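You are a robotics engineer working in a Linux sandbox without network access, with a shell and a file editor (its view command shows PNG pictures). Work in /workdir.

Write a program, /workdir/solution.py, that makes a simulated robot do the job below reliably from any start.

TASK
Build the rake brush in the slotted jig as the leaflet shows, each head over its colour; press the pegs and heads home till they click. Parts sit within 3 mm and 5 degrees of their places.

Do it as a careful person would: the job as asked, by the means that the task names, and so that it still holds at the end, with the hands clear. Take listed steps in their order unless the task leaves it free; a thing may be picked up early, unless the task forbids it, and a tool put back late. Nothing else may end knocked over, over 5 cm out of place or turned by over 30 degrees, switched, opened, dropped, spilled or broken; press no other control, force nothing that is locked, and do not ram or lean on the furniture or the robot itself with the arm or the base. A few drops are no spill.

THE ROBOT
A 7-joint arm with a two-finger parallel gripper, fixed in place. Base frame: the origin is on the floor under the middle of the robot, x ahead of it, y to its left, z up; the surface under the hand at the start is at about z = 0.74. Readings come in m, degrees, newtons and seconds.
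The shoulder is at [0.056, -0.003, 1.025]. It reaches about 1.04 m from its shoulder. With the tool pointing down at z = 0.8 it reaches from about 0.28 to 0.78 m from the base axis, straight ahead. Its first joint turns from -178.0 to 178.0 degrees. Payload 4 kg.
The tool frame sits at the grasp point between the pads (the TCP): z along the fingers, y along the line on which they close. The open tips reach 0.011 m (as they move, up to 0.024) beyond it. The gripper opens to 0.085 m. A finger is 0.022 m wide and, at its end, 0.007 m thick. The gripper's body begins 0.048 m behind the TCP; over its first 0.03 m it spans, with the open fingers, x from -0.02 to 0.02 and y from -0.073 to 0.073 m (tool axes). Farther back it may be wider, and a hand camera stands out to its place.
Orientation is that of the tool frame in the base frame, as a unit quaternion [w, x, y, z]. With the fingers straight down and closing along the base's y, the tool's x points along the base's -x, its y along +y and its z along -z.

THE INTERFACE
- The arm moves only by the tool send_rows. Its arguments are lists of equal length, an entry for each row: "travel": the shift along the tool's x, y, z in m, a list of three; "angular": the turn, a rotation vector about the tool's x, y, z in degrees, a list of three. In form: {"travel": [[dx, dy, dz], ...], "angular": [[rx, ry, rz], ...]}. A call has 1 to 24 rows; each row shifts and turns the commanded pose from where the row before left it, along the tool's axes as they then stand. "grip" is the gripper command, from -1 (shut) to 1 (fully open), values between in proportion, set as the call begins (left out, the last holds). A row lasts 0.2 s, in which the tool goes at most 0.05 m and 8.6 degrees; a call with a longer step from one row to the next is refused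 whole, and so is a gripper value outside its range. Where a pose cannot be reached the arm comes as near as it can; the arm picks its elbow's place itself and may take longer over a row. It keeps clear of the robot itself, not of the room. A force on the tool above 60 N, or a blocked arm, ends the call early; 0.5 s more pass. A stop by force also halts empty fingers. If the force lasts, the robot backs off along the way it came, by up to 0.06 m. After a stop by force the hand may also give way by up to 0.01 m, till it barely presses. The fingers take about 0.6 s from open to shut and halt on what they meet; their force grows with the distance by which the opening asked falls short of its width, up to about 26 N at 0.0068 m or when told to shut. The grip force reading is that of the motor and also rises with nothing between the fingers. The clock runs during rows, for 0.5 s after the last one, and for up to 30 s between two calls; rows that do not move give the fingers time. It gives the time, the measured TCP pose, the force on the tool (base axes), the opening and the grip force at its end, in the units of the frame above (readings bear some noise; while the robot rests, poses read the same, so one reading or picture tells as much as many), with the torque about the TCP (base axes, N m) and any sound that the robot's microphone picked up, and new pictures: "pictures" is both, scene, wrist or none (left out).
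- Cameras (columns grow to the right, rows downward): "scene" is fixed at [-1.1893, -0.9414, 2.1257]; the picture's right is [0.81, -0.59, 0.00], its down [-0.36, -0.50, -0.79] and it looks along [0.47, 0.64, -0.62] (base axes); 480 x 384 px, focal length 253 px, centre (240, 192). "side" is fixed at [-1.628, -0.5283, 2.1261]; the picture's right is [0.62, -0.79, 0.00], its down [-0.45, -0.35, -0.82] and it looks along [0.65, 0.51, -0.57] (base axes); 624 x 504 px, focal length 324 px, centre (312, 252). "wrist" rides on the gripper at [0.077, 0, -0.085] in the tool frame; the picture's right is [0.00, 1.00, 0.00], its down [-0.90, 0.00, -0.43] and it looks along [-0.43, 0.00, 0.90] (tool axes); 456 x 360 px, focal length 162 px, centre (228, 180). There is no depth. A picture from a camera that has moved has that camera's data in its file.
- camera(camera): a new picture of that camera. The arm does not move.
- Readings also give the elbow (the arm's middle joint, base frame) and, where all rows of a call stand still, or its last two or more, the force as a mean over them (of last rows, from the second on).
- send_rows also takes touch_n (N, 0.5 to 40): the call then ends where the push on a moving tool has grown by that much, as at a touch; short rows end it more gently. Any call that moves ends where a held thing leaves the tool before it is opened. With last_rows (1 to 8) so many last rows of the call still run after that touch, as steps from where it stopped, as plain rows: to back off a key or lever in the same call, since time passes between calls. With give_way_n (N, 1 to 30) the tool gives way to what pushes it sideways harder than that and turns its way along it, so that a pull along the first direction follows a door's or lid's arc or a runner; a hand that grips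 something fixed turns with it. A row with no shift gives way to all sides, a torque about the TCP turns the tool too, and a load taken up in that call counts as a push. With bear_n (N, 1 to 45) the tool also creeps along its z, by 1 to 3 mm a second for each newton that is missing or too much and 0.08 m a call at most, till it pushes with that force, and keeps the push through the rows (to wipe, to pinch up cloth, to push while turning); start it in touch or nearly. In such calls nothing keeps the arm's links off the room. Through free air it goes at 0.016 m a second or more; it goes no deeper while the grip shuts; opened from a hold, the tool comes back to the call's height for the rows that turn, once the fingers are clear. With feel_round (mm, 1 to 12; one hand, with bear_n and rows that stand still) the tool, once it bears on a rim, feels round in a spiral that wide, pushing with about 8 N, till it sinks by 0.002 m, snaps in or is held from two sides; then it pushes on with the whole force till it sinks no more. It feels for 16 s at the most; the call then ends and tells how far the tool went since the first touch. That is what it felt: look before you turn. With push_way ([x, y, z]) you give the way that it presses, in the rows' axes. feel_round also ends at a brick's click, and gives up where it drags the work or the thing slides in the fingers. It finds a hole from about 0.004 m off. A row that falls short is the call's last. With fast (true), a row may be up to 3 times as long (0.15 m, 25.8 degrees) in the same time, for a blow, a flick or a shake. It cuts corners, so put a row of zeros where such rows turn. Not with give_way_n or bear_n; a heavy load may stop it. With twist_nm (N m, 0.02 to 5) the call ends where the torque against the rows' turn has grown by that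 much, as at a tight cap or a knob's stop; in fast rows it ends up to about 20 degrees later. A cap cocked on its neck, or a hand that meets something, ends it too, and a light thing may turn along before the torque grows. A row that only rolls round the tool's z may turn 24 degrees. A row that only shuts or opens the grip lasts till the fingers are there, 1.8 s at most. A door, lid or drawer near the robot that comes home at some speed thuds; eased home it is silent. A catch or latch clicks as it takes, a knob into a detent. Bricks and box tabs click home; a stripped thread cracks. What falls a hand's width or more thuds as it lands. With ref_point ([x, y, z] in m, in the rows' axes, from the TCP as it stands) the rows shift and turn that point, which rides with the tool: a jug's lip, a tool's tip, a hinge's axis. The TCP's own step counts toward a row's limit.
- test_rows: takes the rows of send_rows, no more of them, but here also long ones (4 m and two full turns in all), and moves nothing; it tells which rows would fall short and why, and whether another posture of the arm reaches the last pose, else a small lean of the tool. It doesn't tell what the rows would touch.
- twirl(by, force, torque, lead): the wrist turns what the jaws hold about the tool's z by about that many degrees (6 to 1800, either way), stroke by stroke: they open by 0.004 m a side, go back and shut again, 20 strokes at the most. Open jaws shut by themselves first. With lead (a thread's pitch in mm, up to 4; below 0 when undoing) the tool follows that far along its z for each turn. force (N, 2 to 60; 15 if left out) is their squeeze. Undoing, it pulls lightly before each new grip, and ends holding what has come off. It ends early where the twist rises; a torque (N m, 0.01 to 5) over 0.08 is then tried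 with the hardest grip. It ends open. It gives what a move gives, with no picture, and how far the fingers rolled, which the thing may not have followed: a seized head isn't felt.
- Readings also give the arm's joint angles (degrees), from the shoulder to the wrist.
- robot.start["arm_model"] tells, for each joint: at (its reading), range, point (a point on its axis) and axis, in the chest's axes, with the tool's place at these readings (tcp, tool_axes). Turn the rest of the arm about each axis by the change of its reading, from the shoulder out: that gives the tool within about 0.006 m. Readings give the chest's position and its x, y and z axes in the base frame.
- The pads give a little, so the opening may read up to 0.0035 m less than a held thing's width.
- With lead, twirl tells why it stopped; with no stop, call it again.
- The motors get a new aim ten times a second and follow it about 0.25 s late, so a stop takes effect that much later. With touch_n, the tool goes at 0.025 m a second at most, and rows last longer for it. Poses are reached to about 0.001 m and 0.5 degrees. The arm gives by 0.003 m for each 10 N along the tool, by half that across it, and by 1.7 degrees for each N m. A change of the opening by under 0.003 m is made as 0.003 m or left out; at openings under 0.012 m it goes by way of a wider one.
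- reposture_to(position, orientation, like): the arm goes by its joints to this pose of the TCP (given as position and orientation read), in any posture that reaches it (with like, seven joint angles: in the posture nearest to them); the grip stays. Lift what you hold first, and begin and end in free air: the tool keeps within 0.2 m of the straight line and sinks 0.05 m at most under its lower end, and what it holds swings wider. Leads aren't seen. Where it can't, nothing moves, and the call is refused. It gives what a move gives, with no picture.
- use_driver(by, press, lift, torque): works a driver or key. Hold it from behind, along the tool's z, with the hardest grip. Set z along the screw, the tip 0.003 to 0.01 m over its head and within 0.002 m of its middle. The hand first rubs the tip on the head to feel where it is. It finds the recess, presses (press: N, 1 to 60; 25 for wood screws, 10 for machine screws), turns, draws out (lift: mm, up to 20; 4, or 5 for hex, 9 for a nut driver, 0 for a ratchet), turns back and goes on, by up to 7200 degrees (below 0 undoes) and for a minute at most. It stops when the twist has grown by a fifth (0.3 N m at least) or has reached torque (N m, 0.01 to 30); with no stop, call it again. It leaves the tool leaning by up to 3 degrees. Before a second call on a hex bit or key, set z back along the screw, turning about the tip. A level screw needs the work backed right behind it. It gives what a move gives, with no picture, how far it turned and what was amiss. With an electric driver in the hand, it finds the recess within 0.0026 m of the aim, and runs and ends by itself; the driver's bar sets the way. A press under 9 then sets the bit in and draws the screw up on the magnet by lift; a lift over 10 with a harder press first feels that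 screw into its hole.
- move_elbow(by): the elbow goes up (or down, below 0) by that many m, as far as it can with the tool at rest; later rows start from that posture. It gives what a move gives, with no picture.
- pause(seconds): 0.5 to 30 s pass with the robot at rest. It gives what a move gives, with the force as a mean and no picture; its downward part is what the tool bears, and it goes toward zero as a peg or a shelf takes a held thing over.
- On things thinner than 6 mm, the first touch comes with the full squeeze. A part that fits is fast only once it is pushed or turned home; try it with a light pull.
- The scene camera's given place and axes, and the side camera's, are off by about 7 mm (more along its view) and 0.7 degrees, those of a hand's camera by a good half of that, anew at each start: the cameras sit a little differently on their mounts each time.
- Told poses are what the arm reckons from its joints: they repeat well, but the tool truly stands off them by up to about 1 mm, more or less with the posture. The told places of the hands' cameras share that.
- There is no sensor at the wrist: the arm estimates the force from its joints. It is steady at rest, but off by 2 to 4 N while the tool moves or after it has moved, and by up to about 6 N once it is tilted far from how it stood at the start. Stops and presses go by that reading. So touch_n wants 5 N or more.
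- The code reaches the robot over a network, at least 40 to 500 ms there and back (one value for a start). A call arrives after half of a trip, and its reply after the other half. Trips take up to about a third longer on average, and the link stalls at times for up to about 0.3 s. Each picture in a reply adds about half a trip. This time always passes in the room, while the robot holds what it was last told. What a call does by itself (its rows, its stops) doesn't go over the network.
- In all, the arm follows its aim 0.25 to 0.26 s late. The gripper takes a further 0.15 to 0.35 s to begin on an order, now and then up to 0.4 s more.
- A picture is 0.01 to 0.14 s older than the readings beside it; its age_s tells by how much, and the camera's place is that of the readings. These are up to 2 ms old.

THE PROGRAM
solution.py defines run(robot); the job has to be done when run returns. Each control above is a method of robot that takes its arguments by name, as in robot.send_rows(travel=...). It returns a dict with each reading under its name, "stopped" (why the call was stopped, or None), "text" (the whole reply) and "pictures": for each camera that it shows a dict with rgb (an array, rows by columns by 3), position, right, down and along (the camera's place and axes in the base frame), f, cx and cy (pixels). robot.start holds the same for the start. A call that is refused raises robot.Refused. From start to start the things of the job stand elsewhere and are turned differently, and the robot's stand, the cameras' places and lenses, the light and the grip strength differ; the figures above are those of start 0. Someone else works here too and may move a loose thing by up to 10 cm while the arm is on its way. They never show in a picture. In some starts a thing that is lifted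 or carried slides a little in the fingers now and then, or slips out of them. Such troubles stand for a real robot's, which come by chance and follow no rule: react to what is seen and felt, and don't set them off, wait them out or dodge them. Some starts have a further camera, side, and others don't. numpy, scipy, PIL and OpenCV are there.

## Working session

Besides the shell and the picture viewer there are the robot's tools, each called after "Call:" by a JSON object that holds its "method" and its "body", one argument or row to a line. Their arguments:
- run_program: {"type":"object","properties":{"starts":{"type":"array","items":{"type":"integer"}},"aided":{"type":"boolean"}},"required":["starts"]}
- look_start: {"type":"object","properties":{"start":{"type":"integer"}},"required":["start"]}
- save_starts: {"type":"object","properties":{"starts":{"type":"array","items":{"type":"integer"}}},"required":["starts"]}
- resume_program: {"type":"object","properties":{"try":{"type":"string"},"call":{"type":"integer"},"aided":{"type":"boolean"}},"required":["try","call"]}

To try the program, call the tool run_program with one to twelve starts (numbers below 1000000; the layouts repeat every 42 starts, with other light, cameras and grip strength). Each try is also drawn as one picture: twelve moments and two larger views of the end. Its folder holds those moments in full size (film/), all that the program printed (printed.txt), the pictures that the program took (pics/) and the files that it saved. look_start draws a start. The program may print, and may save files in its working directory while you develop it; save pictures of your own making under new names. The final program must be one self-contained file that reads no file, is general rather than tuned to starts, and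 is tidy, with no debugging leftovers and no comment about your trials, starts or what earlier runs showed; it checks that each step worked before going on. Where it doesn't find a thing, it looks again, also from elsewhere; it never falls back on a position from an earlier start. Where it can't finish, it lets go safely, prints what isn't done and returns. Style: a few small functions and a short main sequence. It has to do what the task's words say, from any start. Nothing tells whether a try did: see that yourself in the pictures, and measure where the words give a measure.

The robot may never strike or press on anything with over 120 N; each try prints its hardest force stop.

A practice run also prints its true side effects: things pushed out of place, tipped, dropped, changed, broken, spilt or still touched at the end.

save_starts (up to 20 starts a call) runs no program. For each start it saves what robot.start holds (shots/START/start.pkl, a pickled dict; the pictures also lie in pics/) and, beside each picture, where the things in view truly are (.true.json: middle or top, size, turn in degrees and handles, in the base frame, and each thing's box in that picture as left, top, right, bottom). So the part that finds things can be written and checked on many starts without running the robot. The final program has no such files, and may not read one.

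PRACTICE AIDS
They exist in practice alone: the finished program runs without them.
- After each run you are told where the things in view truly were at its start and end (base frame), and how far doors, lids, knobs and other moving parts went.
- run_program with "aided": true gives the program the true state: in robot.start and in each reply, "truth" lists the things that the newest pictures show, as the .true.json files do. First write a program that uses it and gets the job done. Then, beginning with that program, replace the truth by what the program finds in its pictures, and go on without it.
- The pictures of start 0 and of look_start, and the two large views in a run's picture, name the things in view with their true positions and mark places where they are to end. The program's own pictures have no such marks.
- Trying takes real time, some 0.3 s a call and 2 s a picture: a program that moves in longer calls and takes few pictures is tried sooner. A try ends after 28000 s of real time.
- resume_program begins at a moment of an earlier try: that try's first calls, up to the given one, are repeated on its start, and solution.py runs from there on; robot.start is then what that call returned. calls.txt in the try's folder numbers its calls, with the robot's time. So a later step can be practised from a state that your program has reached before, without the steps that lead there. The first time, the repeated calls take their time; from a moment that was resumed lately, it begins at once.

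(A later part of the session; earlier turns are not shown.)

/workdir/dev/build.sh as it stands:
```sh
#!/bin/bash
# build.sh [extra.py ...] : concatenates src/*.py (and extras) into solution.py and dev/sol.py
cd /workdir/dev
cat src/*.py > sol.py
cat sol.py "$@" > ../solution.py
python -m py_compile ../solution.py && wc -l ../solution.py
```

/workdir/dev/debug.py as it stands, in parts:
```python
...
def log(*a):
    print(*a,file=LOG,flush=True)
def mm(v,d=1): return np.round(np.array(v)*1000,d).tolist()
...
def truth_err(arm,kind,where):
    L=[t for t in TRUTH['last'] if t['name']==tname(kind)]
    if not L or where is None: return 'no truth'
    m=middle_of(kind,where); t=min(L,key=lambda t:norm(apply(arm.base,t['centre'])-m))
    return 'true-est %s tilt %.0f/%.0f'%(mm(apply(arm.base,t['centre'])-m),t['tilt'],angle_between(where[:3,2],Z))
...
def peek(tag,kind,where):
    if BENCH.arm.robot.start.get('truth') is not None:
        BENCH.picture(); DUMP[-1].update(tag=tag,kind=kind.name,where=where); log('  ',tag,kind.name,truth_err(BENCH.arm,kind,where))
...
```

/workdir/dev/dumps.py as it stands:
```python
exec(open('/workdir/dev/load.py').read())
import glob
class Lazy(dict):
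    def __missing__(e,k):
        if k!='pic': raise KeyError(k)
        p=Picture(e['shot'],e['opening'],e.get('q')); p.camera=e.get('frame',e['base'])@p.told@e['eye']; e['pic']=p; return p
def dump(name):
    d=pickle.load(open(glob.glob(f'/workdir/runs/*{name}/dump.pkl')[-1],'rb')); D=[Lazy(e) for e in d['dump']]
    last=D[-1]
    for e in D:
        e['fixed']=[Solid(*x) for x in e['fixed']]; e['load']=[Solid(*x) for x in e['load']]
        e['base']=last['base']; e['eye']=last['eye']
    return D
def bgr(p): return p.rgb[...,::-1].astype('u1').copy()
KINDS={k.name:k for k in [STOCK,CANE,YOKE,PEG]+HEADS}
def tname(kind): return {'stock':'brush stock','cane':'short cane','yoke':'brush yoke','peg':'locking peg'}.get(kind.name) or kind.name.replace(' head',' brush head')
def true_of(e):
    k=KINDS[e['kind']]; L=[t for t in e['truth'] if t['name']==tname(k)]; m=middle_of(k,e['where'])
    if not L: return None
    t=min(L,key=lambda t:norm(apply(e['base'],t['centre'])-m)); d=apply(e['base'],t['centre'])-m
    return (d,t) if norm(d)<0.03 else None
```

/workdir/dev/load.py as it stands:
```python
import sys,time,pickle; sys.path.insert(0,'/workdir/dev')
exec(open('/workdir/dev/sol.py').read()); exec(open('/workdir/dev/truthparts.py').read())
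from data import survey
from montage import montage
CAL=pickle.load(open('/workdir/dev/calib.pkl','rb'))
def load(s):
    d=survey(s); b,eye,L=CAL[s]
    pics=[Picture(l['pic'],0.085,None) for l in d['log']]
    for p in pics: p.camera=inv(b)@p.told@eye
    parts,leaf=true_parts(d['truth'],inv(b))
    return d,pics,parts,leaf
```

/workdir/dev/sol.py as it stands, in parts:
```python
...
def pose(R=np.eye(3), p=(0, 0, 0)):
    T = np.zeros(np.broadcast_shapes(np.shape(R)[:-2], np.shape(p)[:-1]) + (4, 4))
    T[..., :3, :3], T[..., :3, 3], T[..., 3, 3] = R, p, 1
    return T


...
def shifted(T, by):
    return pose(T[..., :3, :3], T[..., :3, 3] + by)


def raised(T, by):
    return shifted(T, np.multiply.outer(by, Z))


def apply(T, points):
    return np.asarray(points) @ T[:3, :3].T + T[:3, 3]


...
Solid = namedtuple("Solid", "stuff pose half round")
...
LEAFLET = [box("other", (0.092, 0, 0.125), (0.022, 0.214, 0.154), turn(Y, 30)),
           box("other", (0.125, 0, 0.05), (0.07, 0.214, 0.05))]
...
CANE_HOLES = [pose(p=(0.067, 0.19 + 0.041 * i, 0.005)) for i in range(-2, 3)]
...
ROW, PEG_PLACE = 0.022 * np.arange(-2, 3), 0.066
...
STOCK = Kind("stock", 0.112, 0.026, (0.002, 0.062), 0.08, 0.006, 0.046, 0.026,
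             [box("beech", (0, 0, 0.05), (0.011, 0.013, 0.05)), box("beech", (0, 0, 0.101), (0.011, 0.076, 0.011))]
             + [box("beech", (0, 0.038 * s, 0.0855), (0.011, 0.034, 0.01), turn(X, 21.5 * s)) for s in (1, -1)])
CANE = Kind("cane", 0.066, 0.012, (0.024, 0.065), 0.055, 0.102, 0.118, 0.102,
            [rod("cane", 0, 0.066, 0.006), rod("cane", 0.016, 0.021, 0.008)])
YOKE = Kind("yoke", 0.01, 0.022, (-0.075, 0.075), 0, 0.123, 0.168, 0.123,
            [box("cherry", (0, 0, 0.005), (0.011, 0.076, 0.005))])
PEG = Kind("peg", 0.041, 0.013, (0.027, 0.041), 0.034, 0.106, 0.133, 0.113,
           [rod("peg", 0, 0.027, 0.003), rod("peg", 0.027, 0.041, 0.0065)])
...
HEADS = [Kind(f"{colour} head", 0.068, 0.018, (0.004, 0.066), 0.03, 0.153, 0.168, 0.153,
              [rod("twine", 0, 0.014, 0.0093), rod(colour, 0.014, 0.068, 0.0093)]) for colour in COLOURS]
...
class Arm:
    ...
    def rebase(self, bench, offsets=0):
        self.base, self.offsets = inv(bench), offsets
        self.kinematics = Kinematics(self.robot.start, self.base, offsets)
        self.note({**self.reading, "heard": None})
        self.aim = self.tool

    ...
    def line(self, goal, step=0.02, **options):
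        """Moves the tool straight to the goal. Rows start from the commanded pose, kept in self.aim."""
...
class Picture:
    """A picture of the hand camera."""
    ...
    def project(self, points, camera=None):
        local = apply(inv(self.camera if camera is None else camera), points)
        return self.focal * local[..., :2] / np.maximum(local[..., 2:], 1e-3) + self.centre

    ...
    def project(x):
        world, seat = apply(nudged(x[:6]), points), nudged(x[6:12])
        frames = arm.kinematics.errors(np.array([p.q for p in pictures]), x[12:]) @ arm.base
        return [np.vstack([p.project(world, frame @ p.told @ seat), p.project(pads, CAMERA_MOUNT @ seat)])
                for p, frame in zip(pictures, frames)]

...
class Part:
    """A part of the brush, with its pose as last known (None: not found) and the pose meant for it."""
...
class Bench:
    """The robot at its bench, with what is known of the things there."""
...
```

```bash
cd /workdir; awk '/== mount hemp/{p=1} p' runs/031_start48/log.txt | head -100 | cut -c1-170
```

```text
== mount hemp head
   #460 t852 repo  [-62.3, -31.4, 175.4] w85.1 [0.6, 0.7, -0.5]  
   #461 t854 repo  [-123.9, -196.2, 98.8] w85.1 [-0.1, 0.6, -1.0]  
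   #462 t855 send  [-123.6, -196.2, 99.3] w85.1 [0.1, 0.5, -0.9]  
   #463 t860 repo  [-105.1, -82.4, 65.4] w85.1 [-0.5, 0.4, 1.7]  
   #464 t862 send  [-105.2, -82.5, 65.6] w85.1 [-0.3, 0.5, 1.5]  
    fit hemp head 0.7 [-165.0, -153.0, 9.0]
  located hemp head [-165.0, -153.0, 9.0] true-est [0.2, -1.2, -0.3] tilt 90/90 3.6s
  pick cost 2.0 w18/35 [-164.0, -159.0, 27.0] z [-0.12  0.7  -0.71] goal [0.0, -44.0, 153.0] put z [-0.   -0.71 -0.71]
   #465 t864 send {'grip': -0.18} [-105.2, -82.5, 65.5] w35.2 [-0.2, 0.5, 1.9]  
   #466 t867 repo  [-134.7, -119.4, 63.7] w35.2 [0.2, 0.9, 0.8]  
   #467 t870 repo  [-163.5, -158.2, 61.6] w35.2 [-1.3, 0.2, 0.9]  
   #468 t872 send {'touch_n': 7} [-164.2, -158.4, 26.4] w35.2 [-1.9, 0.9, 0.0]  
   #469 t874 send {'grip': -1.0} [-163.0, -158.4, 27.0] w17.9 [-2.0, 1.1, 0.6]  
   #470 t875 send  [-163.6, -157.9, 61.7] w17.9 [-1.4, 0.7, -1.4]  
   #471 t876 send  [-163.5, -158.0, 61.3] w17.9 [-1.6, 0.5, -1.1]  
   held hemp head true-est [0.2, -0.8, -0.0] tilt 90/90
   #472 t878 repo  [-163.5, -157.2, 151.6] w17.9 [-1.7, 0.5, -0.8]  
   #473 t881 repo  [-82.1, -91.8, 151.9] w17.9 [-0.5, 0.1, 1.5]  
   #474 t885 repo  [0.1, -26.7, 227.2] w17.9 [0.0, 0.5, 0.1]  
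   #475 t886 send  [0.0, -26.7, 227.2] w17.9 [-0.3, 0.3, 0.3]  
   hover hemp head true-est [-0.3, -3.6, -0.0] tilt 12/0
   #476 t887 send {'touch_n': 7} [-0.5, -26.5, 212.6] w17.9 [0.5, 0.3, 0.7]  
   #477 t888 send  [0.0, -26.6, 209.5] w17.9 [0.2, -0.0, 0.7]  
   #478 t889 send  [0.2, -26.7, 207.7] w17.9 [0.0, -0.0, 3.2]  
   #479 t890 send  [0.5, -27.4, 206.7] w17.9 [0.3, -0.5, 6.1]  
   #480 t891 send  [-0.7, -27.3, 206.8] w17.9 [0.1, -0.4, 7.4]  
   #481 t892 send  [0.9, -28.4, 206.6] w17.9 [0.2, 0.6, 6.7]  
   #482 t893 send  [2.0, -27.4, 206.7] w17.9 [-0.1, 0.1, 6.5]  
   #483 t894 send  [1.4, -26.0, 206.6] w17.9 [0.0, -0.0, 6.0]  
   #484 t895 send  [0.2, -24.2, 206.2] w17.9 [0.4, 0.5, 5.0]  
   #485 t896 send  [-1.4, -24.6, 205.6] w17.9 [0.6, 1.0, 4.6]  
   #486 t897 send  [-2.4, -26.0, 205.5] w17.9 [1.7, 1.1, 5.2]  
   #487 t898 send  [-1.7, -25.8, 205.4] w17.9 [1.9, 0.9, 5.0]  
   #488 t899 send  [-2.8, -26.5, 205.4] w17.9 [2.1, 0.8, 5.4]  
   #489 t900 send  [-1.8, -27.0, 205.5] w17.9 [1.7, 0.4, 5.7]  
   #490 t901 send  [-1.0, -26.5, 205.2] w17.9 [0.5, -0.0, 6.2]  
   #491 t902 send  [-0.7, -25.1, 205.5] w17.9 [0.7, -0.1, 6.2]  
   #492 t904 send  [-1.8, -24.2, 205.5] w17.9 [1.6, -0.4, 5.9]  
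   #493 t904 send  [-3.9, -24.1, 205.6] w17.9 [2.0, -0.4, 6.7]  
   #494 t905 send  [-4.8, -25.6, 205.5] w17.9 [2.1, -0.1, 7.0]  
   #495 t906 send  [-4.8, -27.1, 205.4] w17.9 [1.6, 0.8, 6.9]  
   #496 t908 send  [-2.9, -28.5, 205.5] w17.9 [1.4, 1.0, 6.0]  
   #497 t908 send  [-1.4, -28.9, 205.1] w17.9 [1.3, 1.1, 6.4]  
   #498 t909 send  [-0.3, -28.3, 205.2] w17.9 [-0.3, 1.0, 7.9]  
   #499 t910 send  [1.1, -27.7, 205.5] w17.9 [-0.5, 1.3, 7.2]  
   #500 t912 send  [1.3, -25.4, 205.4] w17.9 [-0.2, 0.9, 6.6]  
   #501 t912 send  [0.4, -23.8, 205.3] w17.9 [0.2, 0.9, 6.7]  
   #502 t914 send  [-0.5, -22.8, 205.1] w17.9 [0.6, 1.4, 7.0]  
   #503 t915 send  [-2.1, -21.7, 205.2] w17.9 [0.7, 1.0, 7.1]  
   #504 t916 send  [-4.2, -21.7, 205.5] w17.9 [1.9, 1.5, 7.0]  
   #505 t917 send  [-5.2, -22.6, 205.4] w17.9 [2.0, 1.9, 6.9]  
   #506 t918 send  [-6.1, -24.1, 205.5] w17.9 [1.6, 1.5, 7.0]  
   #507 t919 send  [-6.6, -26.1, 205.6] w17.9 [1.5, 1.8, 6.2]  
   #508 t920 send  [-5.8, -27.8, 205.4] w17.9 [0.5, 2.1, 6.1]  
   #509 t921 send  [-5.4, -29.0, 205.3] w17.9 [0.3, 2.4, 6.0]  
   #510 t922 send  [-3.2, -29.7, 205.0] w17.9 [1.1, 3.1, 5.9]  
   #511 t923 send  [-1.5, -29.8, 204.9] w17.9 [1.2, 2.4, 6.3]  
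   #512 t924 send  [-0.1, -29.9, 204.7] w17.9 [0.2, 2.3, 6.6]  
   #513 t925 send  [0.9, -29.7, 204.9] w17.9 [-0.2, 1.4, 7.5]  
   #514 t926 send  [2.3, -28.8, 205.0] w17.9 [-0.4, 0.9, 7.8]  
   #515 t927 send  [2.6, -27.0, 205.0] w17.9 [0.3, 0.7, 7.2]  
   #516 t928 send  [3.1, -25.0, 203.3] w17.9 [0.7, 0.9, 5.2]  
   #517 t929 send  [3.1, -24.3, 202.8] w17.9 [0.4, 1.4, 5.3]  
   #518 t930 send  [2.7, -24.3, 202.0] w17.9 [0.7, 2.1, 6.0]  
   #519 t931 send {'touch_n': 7} [2.7, -24.5, 200.7] w17.9 [1.1, 3.0, 2.6] stopped in row 3: TOUCH; the commanded pose now lies on the row's line, as far along as th 
  enter True calls 45 off [2.7, 1.8, 8.5]
   #520 t932 send  [2.5, -24.7, 200.3] w17.9 [1.0, 2.5, 7.0]  
   #521 t933 send  [1.9, -25.1, 199.9] w17.9 [1.3, 3.0, 8.3]  
   #522 t935 send  [2.3, -24.9, 199.8] w17.9 [1.1, 2.9, 11.8]  
   #523 t936 send  [3.0, -24.9, 199.4] w17.9 [0.0, 3.7, 15.9]  
   #524 t937 send  [3.3, -25.1, 199.2] w17.9 [-0.2, 3.9, 17.6]  
   #525 t938 send  [3.1, -24.9, 197.8] w17.9 [0.6, 3.4, 19.9]  
   #526 t940 send  [3.6, -24.9, 196.1] w17.9 [0.8, 3.0, 19.2]  
   #527 t941 send  [3.0, -24.7, 192.7] w17.9 [0.3, 2.8, 17.9]  
   #528 t942 send  [2.9, -25.3, 191.6] w17.9 [0.1, 2.9, 18.9]  
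   #529 t943 send  [3.1, -25.7, 190.1] w17.7 [0.3, 2.7, 19.5]  
   #530 t944 send  [3.3, -25.3, 187.5] w17.7 [0.2, 2.4, 19.5]  
   #531 t945 send  [3.3, -25.3, 187.4] w17.7 [0.3, 2.4, 19.8]  
   before release hemp head true-est [-0.5, 2.1, 12.5] tilt 18/1
   #532 t947 send  [2.6, -24.7, 188.0] w17.7 [1.0, 2.7, 5.2]  
   #533 t948 send {'grip': -0.37} [3.0, -25.7, 186.2] w26.9 [0.5, 1.2, 0.6]  
   #534 t949 send  [2.8, 3.1, 214.3] w26.9 [0.7, 0.6, 0.4]  
   #535 t950 send  [2.7, 3.2, 254.6] w26.9 [0.7, 1.8, 0.4]  
  press hemp head
   #536 t952 send {'grip': -1.0} [2.8, 3.3, 254.9] w0.0 [0.7, 1.6, 0.2]  
   #537 t955 repo  [-0.1, -43.8, 305.8] w0.0 [-0.7, 0.2, -0.2]  
   #538 t958 send {'touch_n': 6} [-0.0, -44.2, 245.1] w0.0 [1.3, -0.3, -0.2]  
   #539 t960 send  [-0.0, -44.1, 243.6] w0.0 [0.7, -0.4, -0.1]  
   #540 t961 send  [-0.3, -44.3, 240.9] w0.0 [0.2, 0.3, 0.6]  
   #541 t962 send  [0.1, -44.1, 238.8] w0.0 [-0.2, 0.5, 0.4]  
   #542 t964 send  [0.2, -44.4, 289.3] w0.0 [0.7, 0.6, -1.1]  
!! press_home the hemp head isn't in its place
   #543 t965 send  [-0.2, -44.5, 319.3] w0.0 [1.6, 1.0, -0.6]  
   #544 t967 send {'grip': 1.0} [-0.0, -44.5, 319.6] w85.1 [1.3, 1.0, -0.5]  
   #545 t971 repo  [-81.6, 113.4, 239.0] w85.1 [0.9, 0.7, -0.4]  
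   #546 t973 repo  [-163.1, 270.7, 158.8] w85.1 [-0.3, 1.7, -0.3]  
   #547 t974 send  [-162.7, 270.4, 159.2] w85.1 [-0.1, 1.2, -0.4]  
   #548 t978 repo  [-153.1, 128.4, 162.1] w85.1 [0.3, -0.1, -0.5]  
   #549 t979 send  [-153.0, 128.7, 162.0] w85.1 [0.4, -0.1, -0.7]  
```

```bash
cd /workdir; ls runs/031_start43 runs/031_start45; cat runs/031_start43/printed.txt | head; tail -3 runs/031_start43/log.txt; python - <<'EOF'
import cv2,glob,numpy as np
def pic(run,n):
    fs=sorted(glob.glob(f'/workdir/runs/{run}/pics/*_wrist.png'),key=lambda f:int(f.split('/')[-1].split('_')[0]))
    f=min(fs,key=lambda f:abs(int(f.split('/')[-1].split('_')[0])-n)); print(f); return cv2.imread(f)
im=np.vstack([np.hstack([pic('031_start47',622),pic('031_start47',687)]),np.hstack([pic('031_start48',475),pic('031_start48',531)])])
cv2.imwrite('/workdir/dev/v1.png',cv2.resize(im,None,fx=1.6,fy=1.6,interpolation=cv2.INTER_CUBIC))
EOF
```

```text
runs/031_start43:
log.txt
pics
printed.txt
solution.py

runs/031_start45:
log.txt
pics
printed.txt
solution.py
  find pine head 0.65 [-110.0, -165.0, 9.0] 2.3s
    fit flax head 0.63 [-156.0, -12.0, 9.0]
  find flax head 0.63 [-156.0, -12.0, 9.0] 2.3s
/workdir/runs/031_start47/pics/624_wrist.png
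/workdir/runs/031_start47/pics/677_wrist.png
/workdir/runs/031_start48/pics/471_wrist.png
/workdir/runs/031_start48/pics/525_wrist.png
```

View /workdir/dev/v1.png

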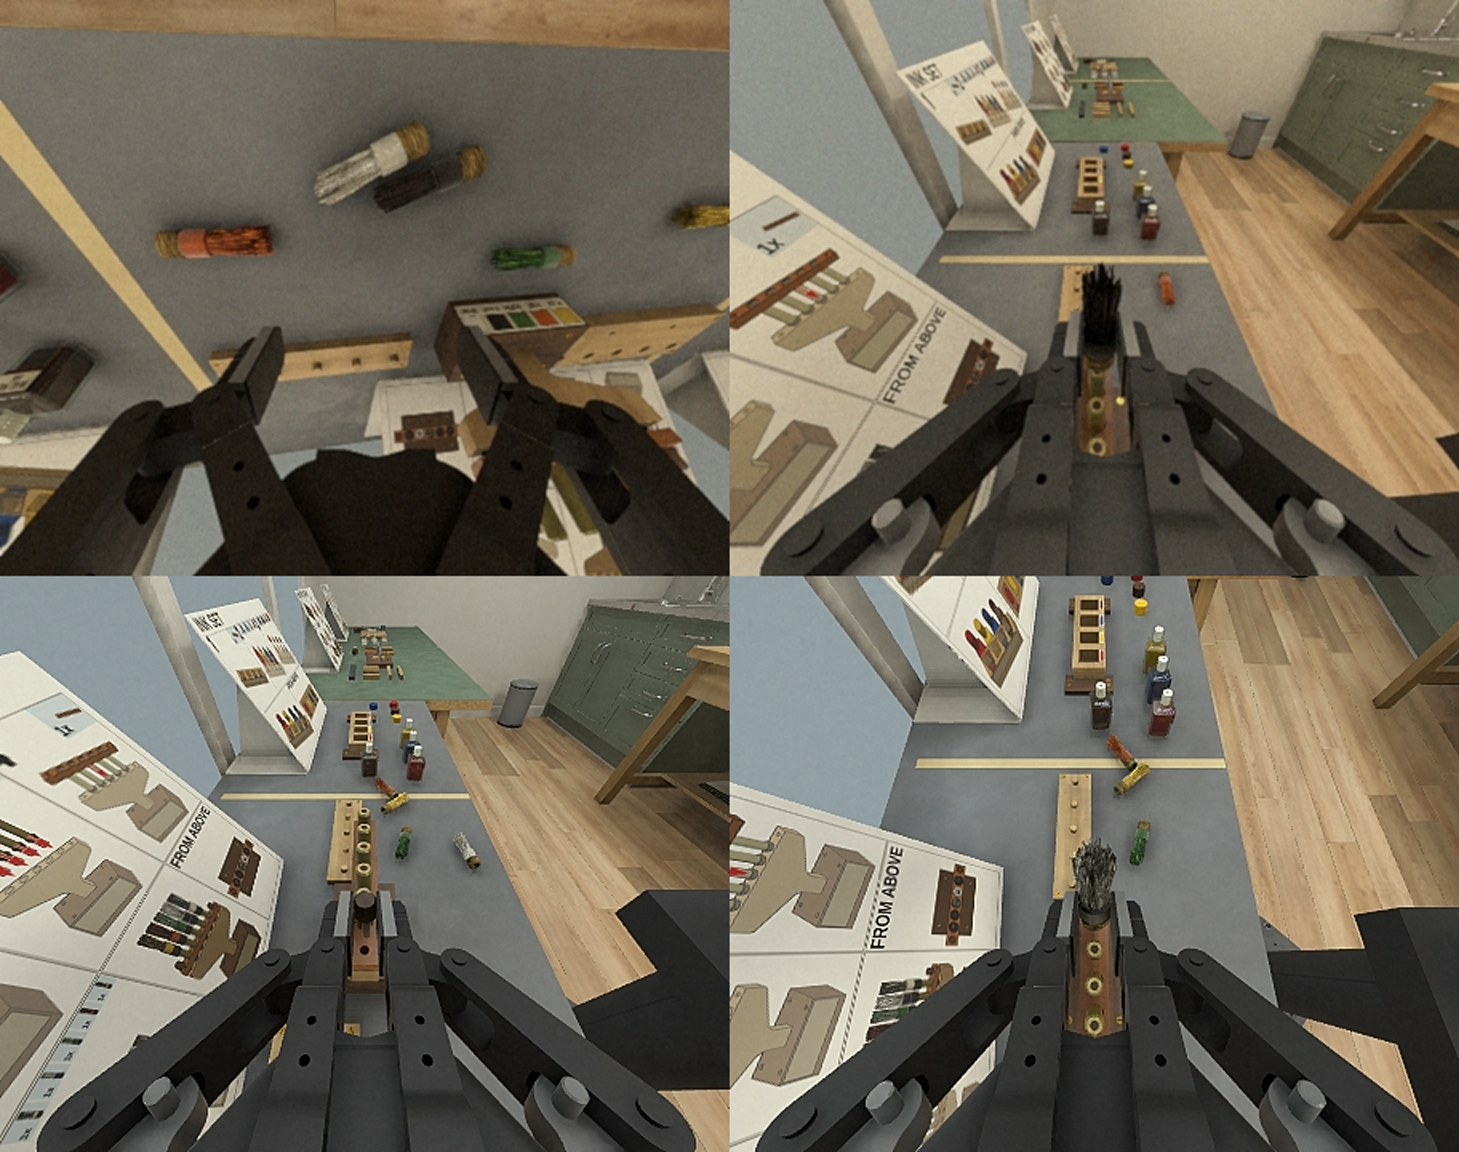

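```bash
cd /workdir; for s in 43 45 46 50; do echo "== $s"; grep -c . runs/031_start$s/log.txt; grep "^   #" runs/031_start$s/log.txt | tail -1 | cut -c1-150; grep "== mount\|!!" runs/031_start$s/log.txt | tail -22 | tr '\n' ';' | cut -c1-700; echo; ls -la --time-style=full-iso runs/031_start$s/log.txt runs/031_start$s/solution.py | awk '{print $7}'; done; for s in 42 44 47 48 49 51 52 53; do ls -la --time-style=full-iso runs/031_start$s/log.txt runs/031_start$s/solution.py | awk '{printf "%s ", substr($7,1,8)}'; echo $s; done; free -m
```

```text
== 43
53
   #39 t95 send  [-98.8, 66.5, 150.1] w85.1 [2.3, -0.2, -2.5]  

01:02:37.847646471
00:44:00.688704307
== 45
47
   #39 t102 send  [-104.1, 95.7, 126.7] w85.3 [0.6, 1.6, -0.6]  

00:47:01.043688542
00:43:39.321238113
== 46
52
   #38 t100 send  [-99.2, 66.9, 150.2] w85.3 [-2.2, 1.3, -0.7]  

00:47:05.807688328
00:43:23.909878999
== 50
45
   #39 t97 send  [-98.7, 66.7, 150.9] w85.2 [-1.1, -2.4, -1.6]  

00:46:55.343688798
00:43:42.330529466
01:26:46 00:43:56 42
01:29:20 00:43:24 44
02:46:31 00:43:23 47
02:17:19 00:43:59 48
01:21:57 00:43:42 49
01:36:38 00:43:59 51
01:24:11 00:43:43 52
01:27:40 00:43:22 53
               total        used        free      shared  buff/cache   available
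Mem:            3984         355        3252          13         619        3629
Swap:              0           0           0
```

```bash
cd /workdir/dev; cat > t44.py <<'EOF'
exec(open('/workdir/dev/dumps.py').read())
import sys
name=sys.argv[1]; ns=list(map(int,sys.argv[2:]))
d=pickle.load(open(glob.glob(f'/workdir/runs/*{name}/dump.pkl')[-1],'rb'))['dump']
ims=[]
for n in ns:
    e=min(d,key=lambda e:abs(e['n']-n)); print(e['n'],e.get('tag'),[(t['name'][:8],np.round(apply(d[-1]['base'],t['centre'])*1000,1).tolist(),t['tilt']) for t in e['truth'] if abs(apply(d[-1]['base'],t['centre'])[2]-0.15)<0.1 and 'leaflet' not in t['name']])
    ims.append(cv2.resize(e['shot']['rgb'][100:300,128:328,::-1],None,fx=2.5,fy=2.5,interpolation=cv2.INTER_CUBIC))
cv2.imwrite('v1.png',np.hstack(ims))
EOF
ls -la ../runs/031_start47/dump.pkl; timeout 300 python t44.py 031_start47 622 687; grep -n "hover heather" -B2 ../runs/031_start47/log.txt | head; sed -n 1,3p ../runs/031_start47/calls.txt; ls ../runs/031_start47/film
```

```text
-rw-r--r-- 1 agent agent 371313887 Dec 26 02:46 ../runs/031_start47/dump.pkl
622 hover [('brush st', [0.4, 0.4, 62.0], 0), ('brush yo', [0.4, 0.4, 128.0], 0), ('short ca', [1.5, 22.4, 135.0], 0), ('short ca', [1.4, -0.6, 135.0], 0), ('short ca', [0.4, -22.6, 135.0], 0), ('heather ', [-0.6, -21.6, 223.0], 2), ('hemp bru', [1.4, -44.6, 188.0], 0)]
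687 before release [('brush st', [1.4, -1.6, 62.0], 2), ('brush yo', [1.4, -3.6, 128.0], 2), ('short ca', [1.5, 18.4, 136.0], 2), ('short ca', [1.4, -3.6, 135.0], 2), ('short ca', [2.4, -25.6, 134.0], 3), ('heather ', [2.4, -16.6, 194.0], 19), ('hemp bru', [1.4, -48.6, 187.0], 2)]
814-   #621 t1446 repo  [0.0, -2.9, 226.1] w17.9 [-1.1, 0.3, -0.2]  
815-   #622 t1448 send  [-0.2, -2.5, 226.4] w17.9 [-0.5, 1.1, 0.0]  
816:   hover heather head true-est [-0.6, 0.6, 0.9] tilt 2/0
1 0.9 s send_rows
2 4.4 s reposture_to
3 7.8 s reposture_to
00_0s.png
01_87s.png
02_326s.png
03_624s.png
04_1185s.png
05_1629s.png
06_2481s.png
07_3395s.png
08_4181s.png
09_4882s.png
10_6010s.png
11_6875s.png
```

View /workdir/dev/v1.png

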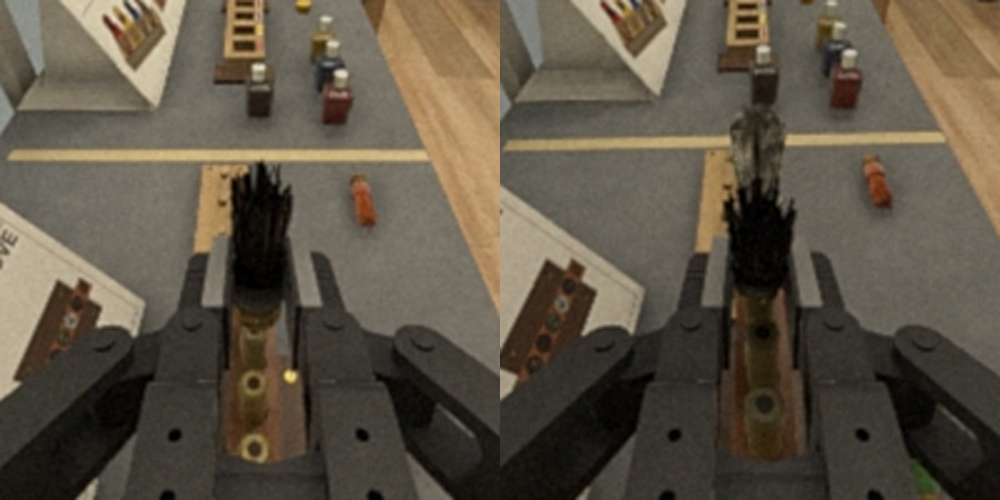

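```bash
cd /workdir/dev; cat > t45.py <<'EOF'
exec(open('/workdir/dev/dumps.py').read())
import sys
name=sys.argv[1]; n0,n1=map(int,sys.argv[2:4])
d=pickle.load(open(glob.glob(f'/workdir/runs/*{name}/dump.pkl')[-1],'rb'))['dump']
ims=[]
for e in d:
    if not n0<=e['n']<=n1: continue
    p=Picture(e['shot'],e['opening'],e['q']); p.camera=e['frame']@p.told@d[-1]['eye']; m=np.array([0,-0.02,0.18])
    uv=p.project(m); z=apply(inv(p.camera),m)[2]
    print(e['n'],uv,z,[(t['name'][:8],np.round(apply(d[-1]['base'],t['centre'])*1000,1).tolist(),t['tilt']) for t in e['truth'] if 'heather' in t['name']])
    if z>0.03 and 20<uv[0]<436 and 20<uv[1]<340: ims.append(cv2.resize(cv2.getRectSubPix(e['shot']['rgb'][...,::-1].copy(),(160,160),tuple(map(float,uv))),None,fx=2.2,fy=2.2,interpolation=cv2.INTER_CUBIC))
cv2.imwrite('v1.png',np.hstack(ims[:4]))
EOF
timeout 300 python t45.py 031_start47 688 730; awk '/press heather/{p=1} p' ../runs/031_start47/log.txt | grep -v "^   #" | head -40 | cut -c1-120
```

```text
705 [ 942.47271776 -129.69272692] 0.0662659317245273 []
707 [ 503.08809565 -128.32074531] 0.06631680021253836 []
709 [  63.73599319 -129.6139936 ] 0.06587649124806033 []
711 [-386.33474625 -132.84044241] 0.06510866926276951 []
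713 [-187.10080558  248.95200938] 0.09624065314954502 []
715 [114.00709886 146.55432422] 0.1379585128444157 [('heather ', [-0.6, 2.4, 191.0], 41)]
720 [343.89694153 191.94331269] 0.1572612588750287 [('heather ', [-0.6, 2.4, 191.0], 41)]
722 [721.05623449 247.08796087] 0.09608125389604127 []
724 [ 950.40915146 -135.2307036 ] 0.0654218897935373 []
726 [ 502.89666929 -129.29515798] 0.06594040811679858 []
728 [  62.89187234 -128.36955767] 0.06588699830820022 []
730 [-377.65083848 -126.55366568] 0.06601371808905665 []
  press heather head
!! press_home the heather head isn't in its place
leaflet [88.3, 86.3, 0.0]
    fit heather head -0.03 [-252.0, 185.0, 9.0]
    fit heather head -0.03 [-232.0, 151.0, 9.0]
    fit heather head 0.0 [-246.0, 203.0, 9.0]
  find heather head 0.0 [-246.0, 203.0, 9.0] 2.1s
    fit rush head 0.69 [-90.0, -1.0, 9.0]
  find rush head 0.69 [-90.0, -1.0, 9.0] 1.4s
    fit pine head 0.56 [-120.0, -240.0, 9.0]
  find pine head 0.56 [-120.0, -240.0, 9.0] 1.3s
    fit flax head 0.58 [-120.0, 149.0, 9.0]
  find flax head 0.58 [-120.0, 149.0, 9.0] 1.4s
== mount heather head
    fit heather head 0.0 [-230.0, 195.0, 9.0]
    fit heather head 0.0 [-228.0, 255.0, 9.0]
    fit heather head 0.01 [-252.0, 217.0, 9.0]
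  find heather head 0.01 [-252.0, 217.0, 9.0] 2.1s
    fit heather head -0.15 [-275.0, 223.0, 9.0]
    fit heather head 0.0 [-215.0, 119.0, 9.0]
    fit heather head 0.0 [-201.0, 135.0, 9.0]
    fit heather head 0.0 [-241.0, 115.0, 9.0]
  find heather head 0.0 [-215.0, 119.0, 9.0] 0.3s
    fit heather head -0.68 [120.0, 263.0, 9.0]
    fit heather head -0.5 [98.0, 232.0, 9.0]
    fit heather head 0.02 [-225.0, 206.0, 9.0]
  find heather head 0.02 [-225.0, 206.0, 9.0] 1.9s
    fit heather head -0.1 [-230.0, 204.0, 9.0]
    fit heather head -0.11 [-265.0, 100.0, 9.0]
    fit heather head -0.11 [-264.0, 137.0, 9.0]
    fit heather head -0.11 [-265.0, 112.0, 9.0]
  find heather head -0.11 [-265.0, 100.0, 9.0] 0.7s
    fit heather head -0.38 [301.0, -413.0, 9.0]
    fit heather head -0.65 [299.0, -398.0, 9.0]
    fit heather head -0.03 [-252.0, -146.0, 9.0]
  find heather head -0.03 [-252.0, -146.0, 9.0] 1.9s
    fit heather head -0.13 [-277.0, -144.0, 9.0]
    fit heather head -0.0 [-276.0, -152.0, 9.0]
    fit heather head 0.0 [-275.0, -182.0, 9.0]
    fit heather head 0.0 [-265.0, -107.0, 9.0]
```

View /workdir/dev/v1.png

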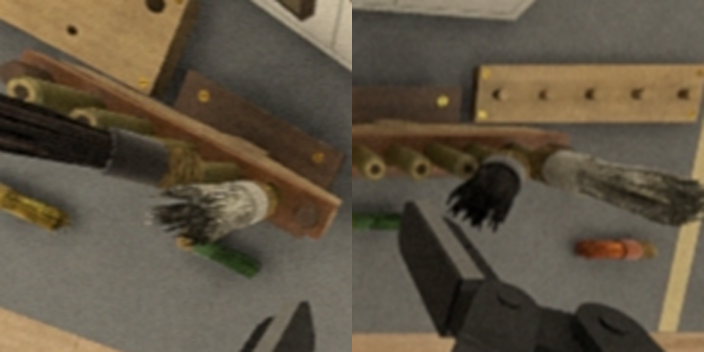

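```bash
cd /workdir/dev
grep -c REFUSED ../runs/031_start47/log.txt; awk '$2>1440 && $2<1452' ../runs/031_start47/calls.txt; awk '$2>880 && $2<890' ../runs/031_start48/calls.txt
cat > mkexp.py <<'EOF'
# mkexp.py run mycall body.py -> resume.py : restores the bench state, then runs experiment(bench)
import sys,pickle,glob,base64,os
key=f'/workdir/dev/state_{sys.argv[1]}_{sys.argv[2]}.pkl'
if not os.path.exists(key):
    d=pickle.load(open(glob.glob(f'/workdir/runs/*{sys.argv[1]}/dump.pkl')[-1],'rb'))['dump']; e=[x for x in d if x['n']<=int(sys.argv[2])][-1]
    pickle.dump({k:e.get(k,0) for k in ('base','offsets','eye','fixed','parts','load','where','kind','tool')},open(key,'wb'))
st=pickle.load(open(key,'rb'))
open('/workdir/dev/resume.py','w').write(open(sys.argv[3]).read()+'''
import base64
def _run(robot):
    st=pickle.loads(base64.b64decode(%r)); bench=Bench(robot); bench.arm.rebase(inv(st['base']),st['offsets']); bench.eye=st['eye']
    bench.fixed=[Solid(*x) for x in st['fixed']]; bench.first_leaflet=bench.leaflet=bench.fixed[-2].pose@inv(LEAFLET[0].pose); K={k.name:k for k in [STOCK,CANE,YOKE,PEG]+HEADS}
    for i,((n,w,m),y) in enumerate(zip(st['parts'],[0,*ROW,0,-PEG_PLACE,PEG_PLACE,*ROW])):
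        p=Part(K[n],y,CANE_HOLES[i-1] if n=='cane' else None); p.pose=w; p.mounted=p.seated=m
        p.racked=p.rack is not None and w is not None and np.allclose(w,p.rack); bench.parts.append(p)
    bench.arm.load=[Solid(*x) for x in st['load']]
    experiment(bench,st)
'''%(base64.b64encode(pickle.dumps(st))))
EOF
cat > x1.py <<'EOF'
def experiment(bench,st):
    arm=bench.arm; arm.aim=arm.tool; put=raised(arm.tool,-0.035); rim=raised(put,0.015)
    print('tool',mm(arm.tool[:3,3]))
    arm.line(raised(rim,0.005))
    for dy in np.arange(-4,4.1,1):
        row=[]
        for dx in np.arange(-3,4.1,1):
            at=shifted(rim,np.array([dx,dy,0])/1000)
            arm.line(raised(at,0.005)); r=arm.line(raised(at,-0.0045),step=0.003); row.append('%4.1f'%((rim[2,3]-arm.tool[2,3])*1000))
            arm.line(raised(at,0.005))
        print('dy %2d'%dy,*row)
    peek('end',HEADS[3],arm.tool@inv(st['tool'])@st['where']); print(truth_err(arm,HEADS[3],arm.tool@inv(st['tool'])@st['where']))
EOF
python mkexp.py 031_start47 622 x1.py && ./build.sh debug.py resume.py
```

```text
0
619 1440.9 s reposture_to
620 1444.6 s reposture_to
621 1446.4 s reposture_to
622 1447.6 s send_rows
623 1449.3 s send_rows
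624 1450.5 s send_rows
625 1451.8 s send_rows
473 881.3 s reposture_to
474 884.6 s reposture_to
475 885.7 s send_rows
476 887.2 s send_rows
477 888.3 s send_rows
478 889.2 s send_rows
1597 ../solution.py
```

Call:
{"method": "resume_program", "body": {
  "try": "031_start47",
  "call": 622,
  "aided": true
}}

```text
start 47: the program ran to its end; ended at 1714 s after 218 calls; force stops 0; side effects: rake heather is still touched; picture: runs/032_start47/film.png
truly, at the start (base frame, m): brush stock middle [0.533, 0.059, 0.751], turned -73.0 degrees; brush yoke middle [0.506, -0.195, 0.745], turned -55.0 degrees; short cane middle [0.687, 0.172, 0.778], turned -90.0 degrees; short cane middle [0.687, 0.131, 0.778], turned -90.0 degrees; short cane middle [0.687, 0.09, 0.778], turned -90.0 degrees; short cane middle [0.687, 0.049, 0.778], turned -90.0 degrees; short cane middle [0.687, 0.008, 0.778], turned -90.0 degrees; flax brush head middle [0.468, -0.141, 0.759], turned 116.0 degrees; pine brush head middle [0.682, -0.171, 0.749], turned 17.0 degrees; rush brush head middle [0.507, -0.143, 0.755], turned 81.0 degrees; heather brush head middle [0.465, -0.204, 0.749], turned 111.0 degrees; hemp brush head middle [0.454, -0.24, 0.749], turned 116.0 degrees; locking peg middle [0.43, 0.058, 0.746], turned -117.0 degrees; locking peg middle [0.522, -0.077, 0.746], turned 162.0 degrees; twine bridle middle [0.51, 0.285, 0.749], turned -90.0 degrees; brass collar middle [0.51, 0.36, 0.751], turned -90.0 degrees
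truly, at the end (base frame, m): brush stock middle [0.62, -0.099, 0.802], turned -90.0 degrees; brush yoke middle [0.62, -0.099, 0.868], turned -90.0 degrees; short cane middle [0.621, -0.077, 0.875], turned -90.0 degrees; short cane middle [0.621, -0.099, 0.875], turned -90.0 degrees; pine brush head middle [0.5, -0.339, 0.749], turned 0.0 degrees; heather brush head middle [0.624, -0.109, 0.95], turned 91.0 degrees; hemp brush head middle [0.62, -0.143, 0.928], turned 91.0 degrees; rake brush leaflet middle [0.825, -0.017, 0.873], turned -94.0 degrees
tool [-0.3, -2.7, 226.6]
dy -4  1.7  1.9  2.0  4.1  4.5  4.2  1.7  1.8
dy -3  1.5  1.5  4.4  4.7  4.1  4.2  1.4  1.6
dy -2  1.3  1.4  1.4  4.1  1.4  1.5  1.5  1.4
dy -1  1.4  1.3  1.2  1.2  1.3  1.2  1.2  1.2
dy  0  1.4  1.2  1.2  1.3  1.5  1.5  1.4  1.3
dy  1  1.5  1.4  1.4  1.2  1.3  1.4  1.3  1.4
dy  2  1.1  1.6  1.2  1.4  1.3  1.4  1.2  1.2
dy  3  1.9  1.3  1.9  1.3  1.2  1.3  2.1  1.9
dy  4  2.0  2.3  2.1  2.1  2.0  2.0  1.9  1.7
true-est [0.1, 2.1, 1.3] tilt 6/0
calls 218 t 1713 mounted 10 clicks 0 parked cpu 2
```

```bash
cd /workdir/dev; cat > t46.py <<'EOF'
import re,glob,sys
out=[]
for f in sorted(glob.glob('/workdir/runs/0[23]*_start*/log.txt')):
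    if f.split('/')[3][:3]<sys.argv[2]: continue
    L=open(f).read().split('\n')
    for i,l in enumerate(L):
        m=re.match(r'  enter (\w+) calls (\d+) off (.*)',l)
        if not m: continue
        h=next((x for x in L[i::-1] if 'hover' in x),''); pk=next((x for x in L[i::-1] if 'pick cost' in x),'')
        if sys.argv[1] not in h: continue
        off=eval(m[3]); z0=float(re.search(r'\[\S+, \S+, (\S+)\] w',L[i-1])[1]); prof=[]
        for x in L[i+1:i+25]:
            q=re.search(r'\[\S+, \S+, (\S+)\] w\S+ \[\S+, \S+, (\S+)\]',x)
            if not q: break
            prof.append((float(q[1])-z0+off[2],float(q[2]),'snap' in x))
        rel=next((x for x in L[i:i+40] if 'before release' in x),'')
        print(f.split('/')[3][4:].replace('start',''),h.split()[1][:4],re.sub(r'.*true-est ','',h).replace(' ',''),'z',re.search(r'put z \[(.*)\]',pk)[1].split()[2],m[1][0],m[2],'%.1f'%off[2],'|', 'max %.0fN'%max([p[1] for p in prof] or [0]),'snap@%.1f'%prof[-1][0] if prof and prof[-1][2] else 'end@%.1f'%prof[-1][0] if prof else '',rel.split('tilt')[-1].split('/')[0])
EOF
python t46.py head 028
```

```text
20 hemp [-0.2,0.6,0.0]tilt1/0 z -0.87 T 9 4.8 | max 13N end@-0.5  1
20 heat [0.5,1.6,0.9]tilt0/0 z -0.38 T 8 4.6 | max 11N end@-0.5  1
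20 rush [-0.1,0.8,-0.1]tilt0/0 z -0.38 T 10 5.9 | max 11N end@1.0  0
20 pine [0.7,1.0,1.0]tilt1/0 z -0.38 T 8 5.3 | max 10N end@-0.6  1
20 flax [-0.3,0.0,0.9]tilt3/0 z -0.79 T 8 4.5 | max 12N end@-0.9  3
22 hemp [0.5,0.8,-1.3]tilt1/0 z -0.38 T 10 5.3 | max 12N end@0.2  1
22 heat [0.3,1.2,0.7]tilt1/0 z -0.38 T 8 4.8 | max 14N end@-0.3  0
22 rush [-0.3,0.3,-0.7]tilt2/0 z -0.87 T 12 6.5 | max 12N end@0.5  1
22 pine [0.2,1.3,0.6]tilt1/0 z -0.71 T 8 5.3 | max 12N end@-0.4  1
22 flax [0.1,0.7,0.3]tilt0/0 z -0.87 T 7 4.8 | max 14N end@-0.9  0
23 hemp [-0.3,0.1,0.5]tilt1/0 z -0.38 T 8 4.7 | max 11N end@-1.5  2
23 heat [-0.4,-0.1,1.2]tilt2/0 z -0.71 T 7 5.0 | max 13N end@-1.0  1
23 rush [-0.4,0.2,1.6]tilt0/0 z -0.71 T 8 4.8 | max 13N end@-0.5  1
23 pine [-0.5,-0.3,0.2]tilt0/0 z -0.38 T 9 5.5 | max 12N end@-0.6  1
23 flax [0.2,-0.5,1.2]tilt1/0 z -0.38 T 7 4.6 | max 12N end@-1.8  2
24 hemp [0.2,1.2,0.7]tilt1/0 z -0.71 T 7 4.5 | max 15N end@-1.9  2
24 heat [-0.5,0.3,0.8]tilt1/0 z -0.71 T 7 4.9 | max 14N end@-1.0  1
24 rush [0.1,0.3,0.3]tilt2/0 z -0.5 T 38 5.0 | max 16N end@-3.0  5
24 pine [-0.1,0.2,0.2]tilt1/0 z -0.71 T 8 4.9 | max 15N end@-0.8  0
24 flax [-0.1,-0.8,0.3]tilt1/0 z -0.71 T 7 4.3 | max 14N end@-1.9  3
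25 hemp [0.6,1.1,1.1]tilt1/0 z -0.71 T 7 4.6 | max 16N end@-1.8  1
25 heat [0.2,1.4,1.3]tilt1/0 z -0.71 T 7 4.8 | max 16N end@-1.4  1
25 rush [0.3,2.1,-1.0]tilt2/0 z -0.38 F 48 15.2 | max 21N end@0.2  4
25 pine [0.0,0.9,-0.3]tilt1/0 z -0.87 T 9 5.7 | max 13N end@0.2  1
25 flax [-0.2,0.6,0.0]tilt1/0 z -0.38 T 7 4.6 | max 17N end@-1.1  1
26 hemp [-0.5,0.6,0.1]tilt1/0 z -0.38 T 8 5.2 | max 16N end@-0.7  1
26 heat [-0.3,0.2,0.1]tilt0/0 z -0.38 T 8 5.1 | max 13N end@-0.5  1
26 rush [-0.6,-10.8,-2.1]tilt38/0 z -0.87 T 7 5.5 | max 18N end@-5.4  48
26 rush [-0.6,-0.0,-0.0]tilt1/0 z -0.38 T 8 5.5 | max 15N end@0.2  1
26 pine [-0.5,0.8,1.4]tilt1/0 z -0.38 T 7 4.8 | max 15N end@-1.2  1
26 flax [-0.2,0.7,1.7]tilt1/0 z -0.38 T 7 4.8 | max 15N end@-2.2  2
27 hemp [0.4,0.6,0.0]tilt1/0 z -0.38 T 9 4.8 | max 10N end@-0.5  1
27 heat [-0.7,0.7,0.2]tilt1/0 z -0.38 T 10 5.3 | max 14N end@-0.0  1
27 rush [0.1,1.1,0.8]tilt0/0 z -0.61 T 8 5.1 | max 14N end@-0.4  1
27 pine [-0.1,0.0,1.2]tilt0/0 z -0.87 T 8 5.0 | max 13N end@-0.8  1
27 flax [0.6,0.5,0.4]tilt0/0 z -0.38 T 8 5.0 | max 14N end@-0.7  1
42 hemp [-0.3,0.1,0.0]tilt1/0 z -0.38 T 7 4.6 | max 15N end@-1.5    before release hemp head no truth
42 heat [-0.1,0.6,0.9]tilt0/0 z -0.38 T 7 4.8 | max 12N end@-1.0  1
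42 rush [0.2,0.2,1.3]tilt0/0 z -0.38 T 7 4.5 | max 14N end@-3.5  1
42 pine [-0.9,0.8,-0.7]tilt1/0 z -0.38 T 8 5.1 | max 13N end@-0.4  1
42 flax [-0.1,1.9,1.1]tilt1/0 z -0.71 T 8 4.8 | max 13N end@-2.3  2
44 hemp [-0.2,-0.4,0.1]tilt0/0 z -0.38 T 8 4.6 | max 16N end@-0.8  1
44 heat [0.0,0.7,-0.4]tilt1/0 z -0.38 T 8 4.9 | max 10N end@0.2  0
44 rush [0.2,1.0,0.3]tilt0/0 z -0.87 T 8 5.1 | max 15N end@0.0  1
44 pine [-0.3,1.0,1.5]tilt1/0 z -0.71 T 7 4.3 | max 12N end@-1.1  1
44 flax [-0.4,1.4,0.2]tilt0/0 z -0.87 T 7 4.6 | max 14N end@-0.7  0
47 hemp [-0.2,0.7,0.1]tilt0/0 z -0.38 T 8 4.8 | max 12N end@-0.6  1
47 heat [-0.6,0.6,0.9]tilt2/0 z -0.38 F 48 13.9 | max 35N end@-1.8  19
48 hemp [-0.3,-3.6,-0.0]tilt12/0 z -0.71 T 45 8.5 | max 20N end@-4.8  18
49 hemp [-0.0,0.7,-0.3]tilt1/0 z -0.5 T 7 4.5 | max 12N end@-0.3  1
49 heat [-0.1,0.3,1.8]tilt1/0 z -0.71 T 7 3.9 | max 12N end@-1.9  1
49 rush [0.1,-1.2,-0.3]tilt3/0 z -0.38 T 8 5.2 | max 14N end@-0.1  3
49 pine [0.8,1.0,0.9]tilt0/0 z -0.71 T 7 4.8 | max 15N end@-0.8  0
49 flax [0.5,1.1,0.3]tilt1/0 z -0.71 T 8 5.1 | max 12N end@-0.6  1
51 hemp [-0.9,-4.7,1.2]tilt4/0 z -0.38 F 48 13.3 | max 32N end@-6.7  3
51 heat [-0.6,-3.4,-0.5]tilt1/0 z -0.38 T 11 6.3 | max 17N end@0.7  1
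51 rush [-0.0,-12.8,-1.3]tilt20/0 z -0.38 F 47 17.8 | max 27N end@-7.0  24
51 rush [-0.2,-3.3,0.1]tilt1/0 z -0.71 T 9 5.6 | max 15N end@-0.4  1
51 pine [0.1,-2.6,-0.3]tilt0/0 z -0.38 T 9 5.4 | max 17N end@0.2  1
51 flax [-0.8,-2.6,0.2]tilt1/0 z -0.38 T 9 5.0 | max 16N end@-1.1  1
52 hemp [0.3,0.2,0.0]tilt1/0 z -0.38 T 8 4.5 | max 14N end@-1.3  1
52 heat [-0.3,-0.1,1.0]tilt0/0 z -0.38 T 8 5.5 | max 14N end@-0.7  1
52 rush [-0.5,0.5,1.5]tilt0/0 z -0.38 T 8 5.5 | max 15N end@-1.0  1
52 pine [0.0,0.5,1.4]tilt1/0 z -0.38 T 7 4.9 | max 16N end@-1.2  0
52 flax [-0.1,-0.4,0.5]tilt0/0 z -0.38 T 7 4.6 | max 14N end@-2.0  3
53 hemp [0.4,0.2,1.3]tilt0/0 z -0.71 T 8 4.3 | max 14N end@-1.5  1
53 heat [0.4,-0.6,1.2]tilt1/0 z -0.5 T 7 4.8 | max 16N end@-1.1  1
53 rush [-0.8,0.6,1.2]tilt1/0 z -0.38 T 7 4.9 | max 15N end@-1.8  1
53 pine [0.0,1.0,0.7]tilt0/0 z -0.71 T 8 5.3 | max 13N end@-0.3  1
53 flax [-0.3,0.1,0.5]tilt0/0 z -0.38 T 8 4.4 | max 16N end@-0.9  3
```

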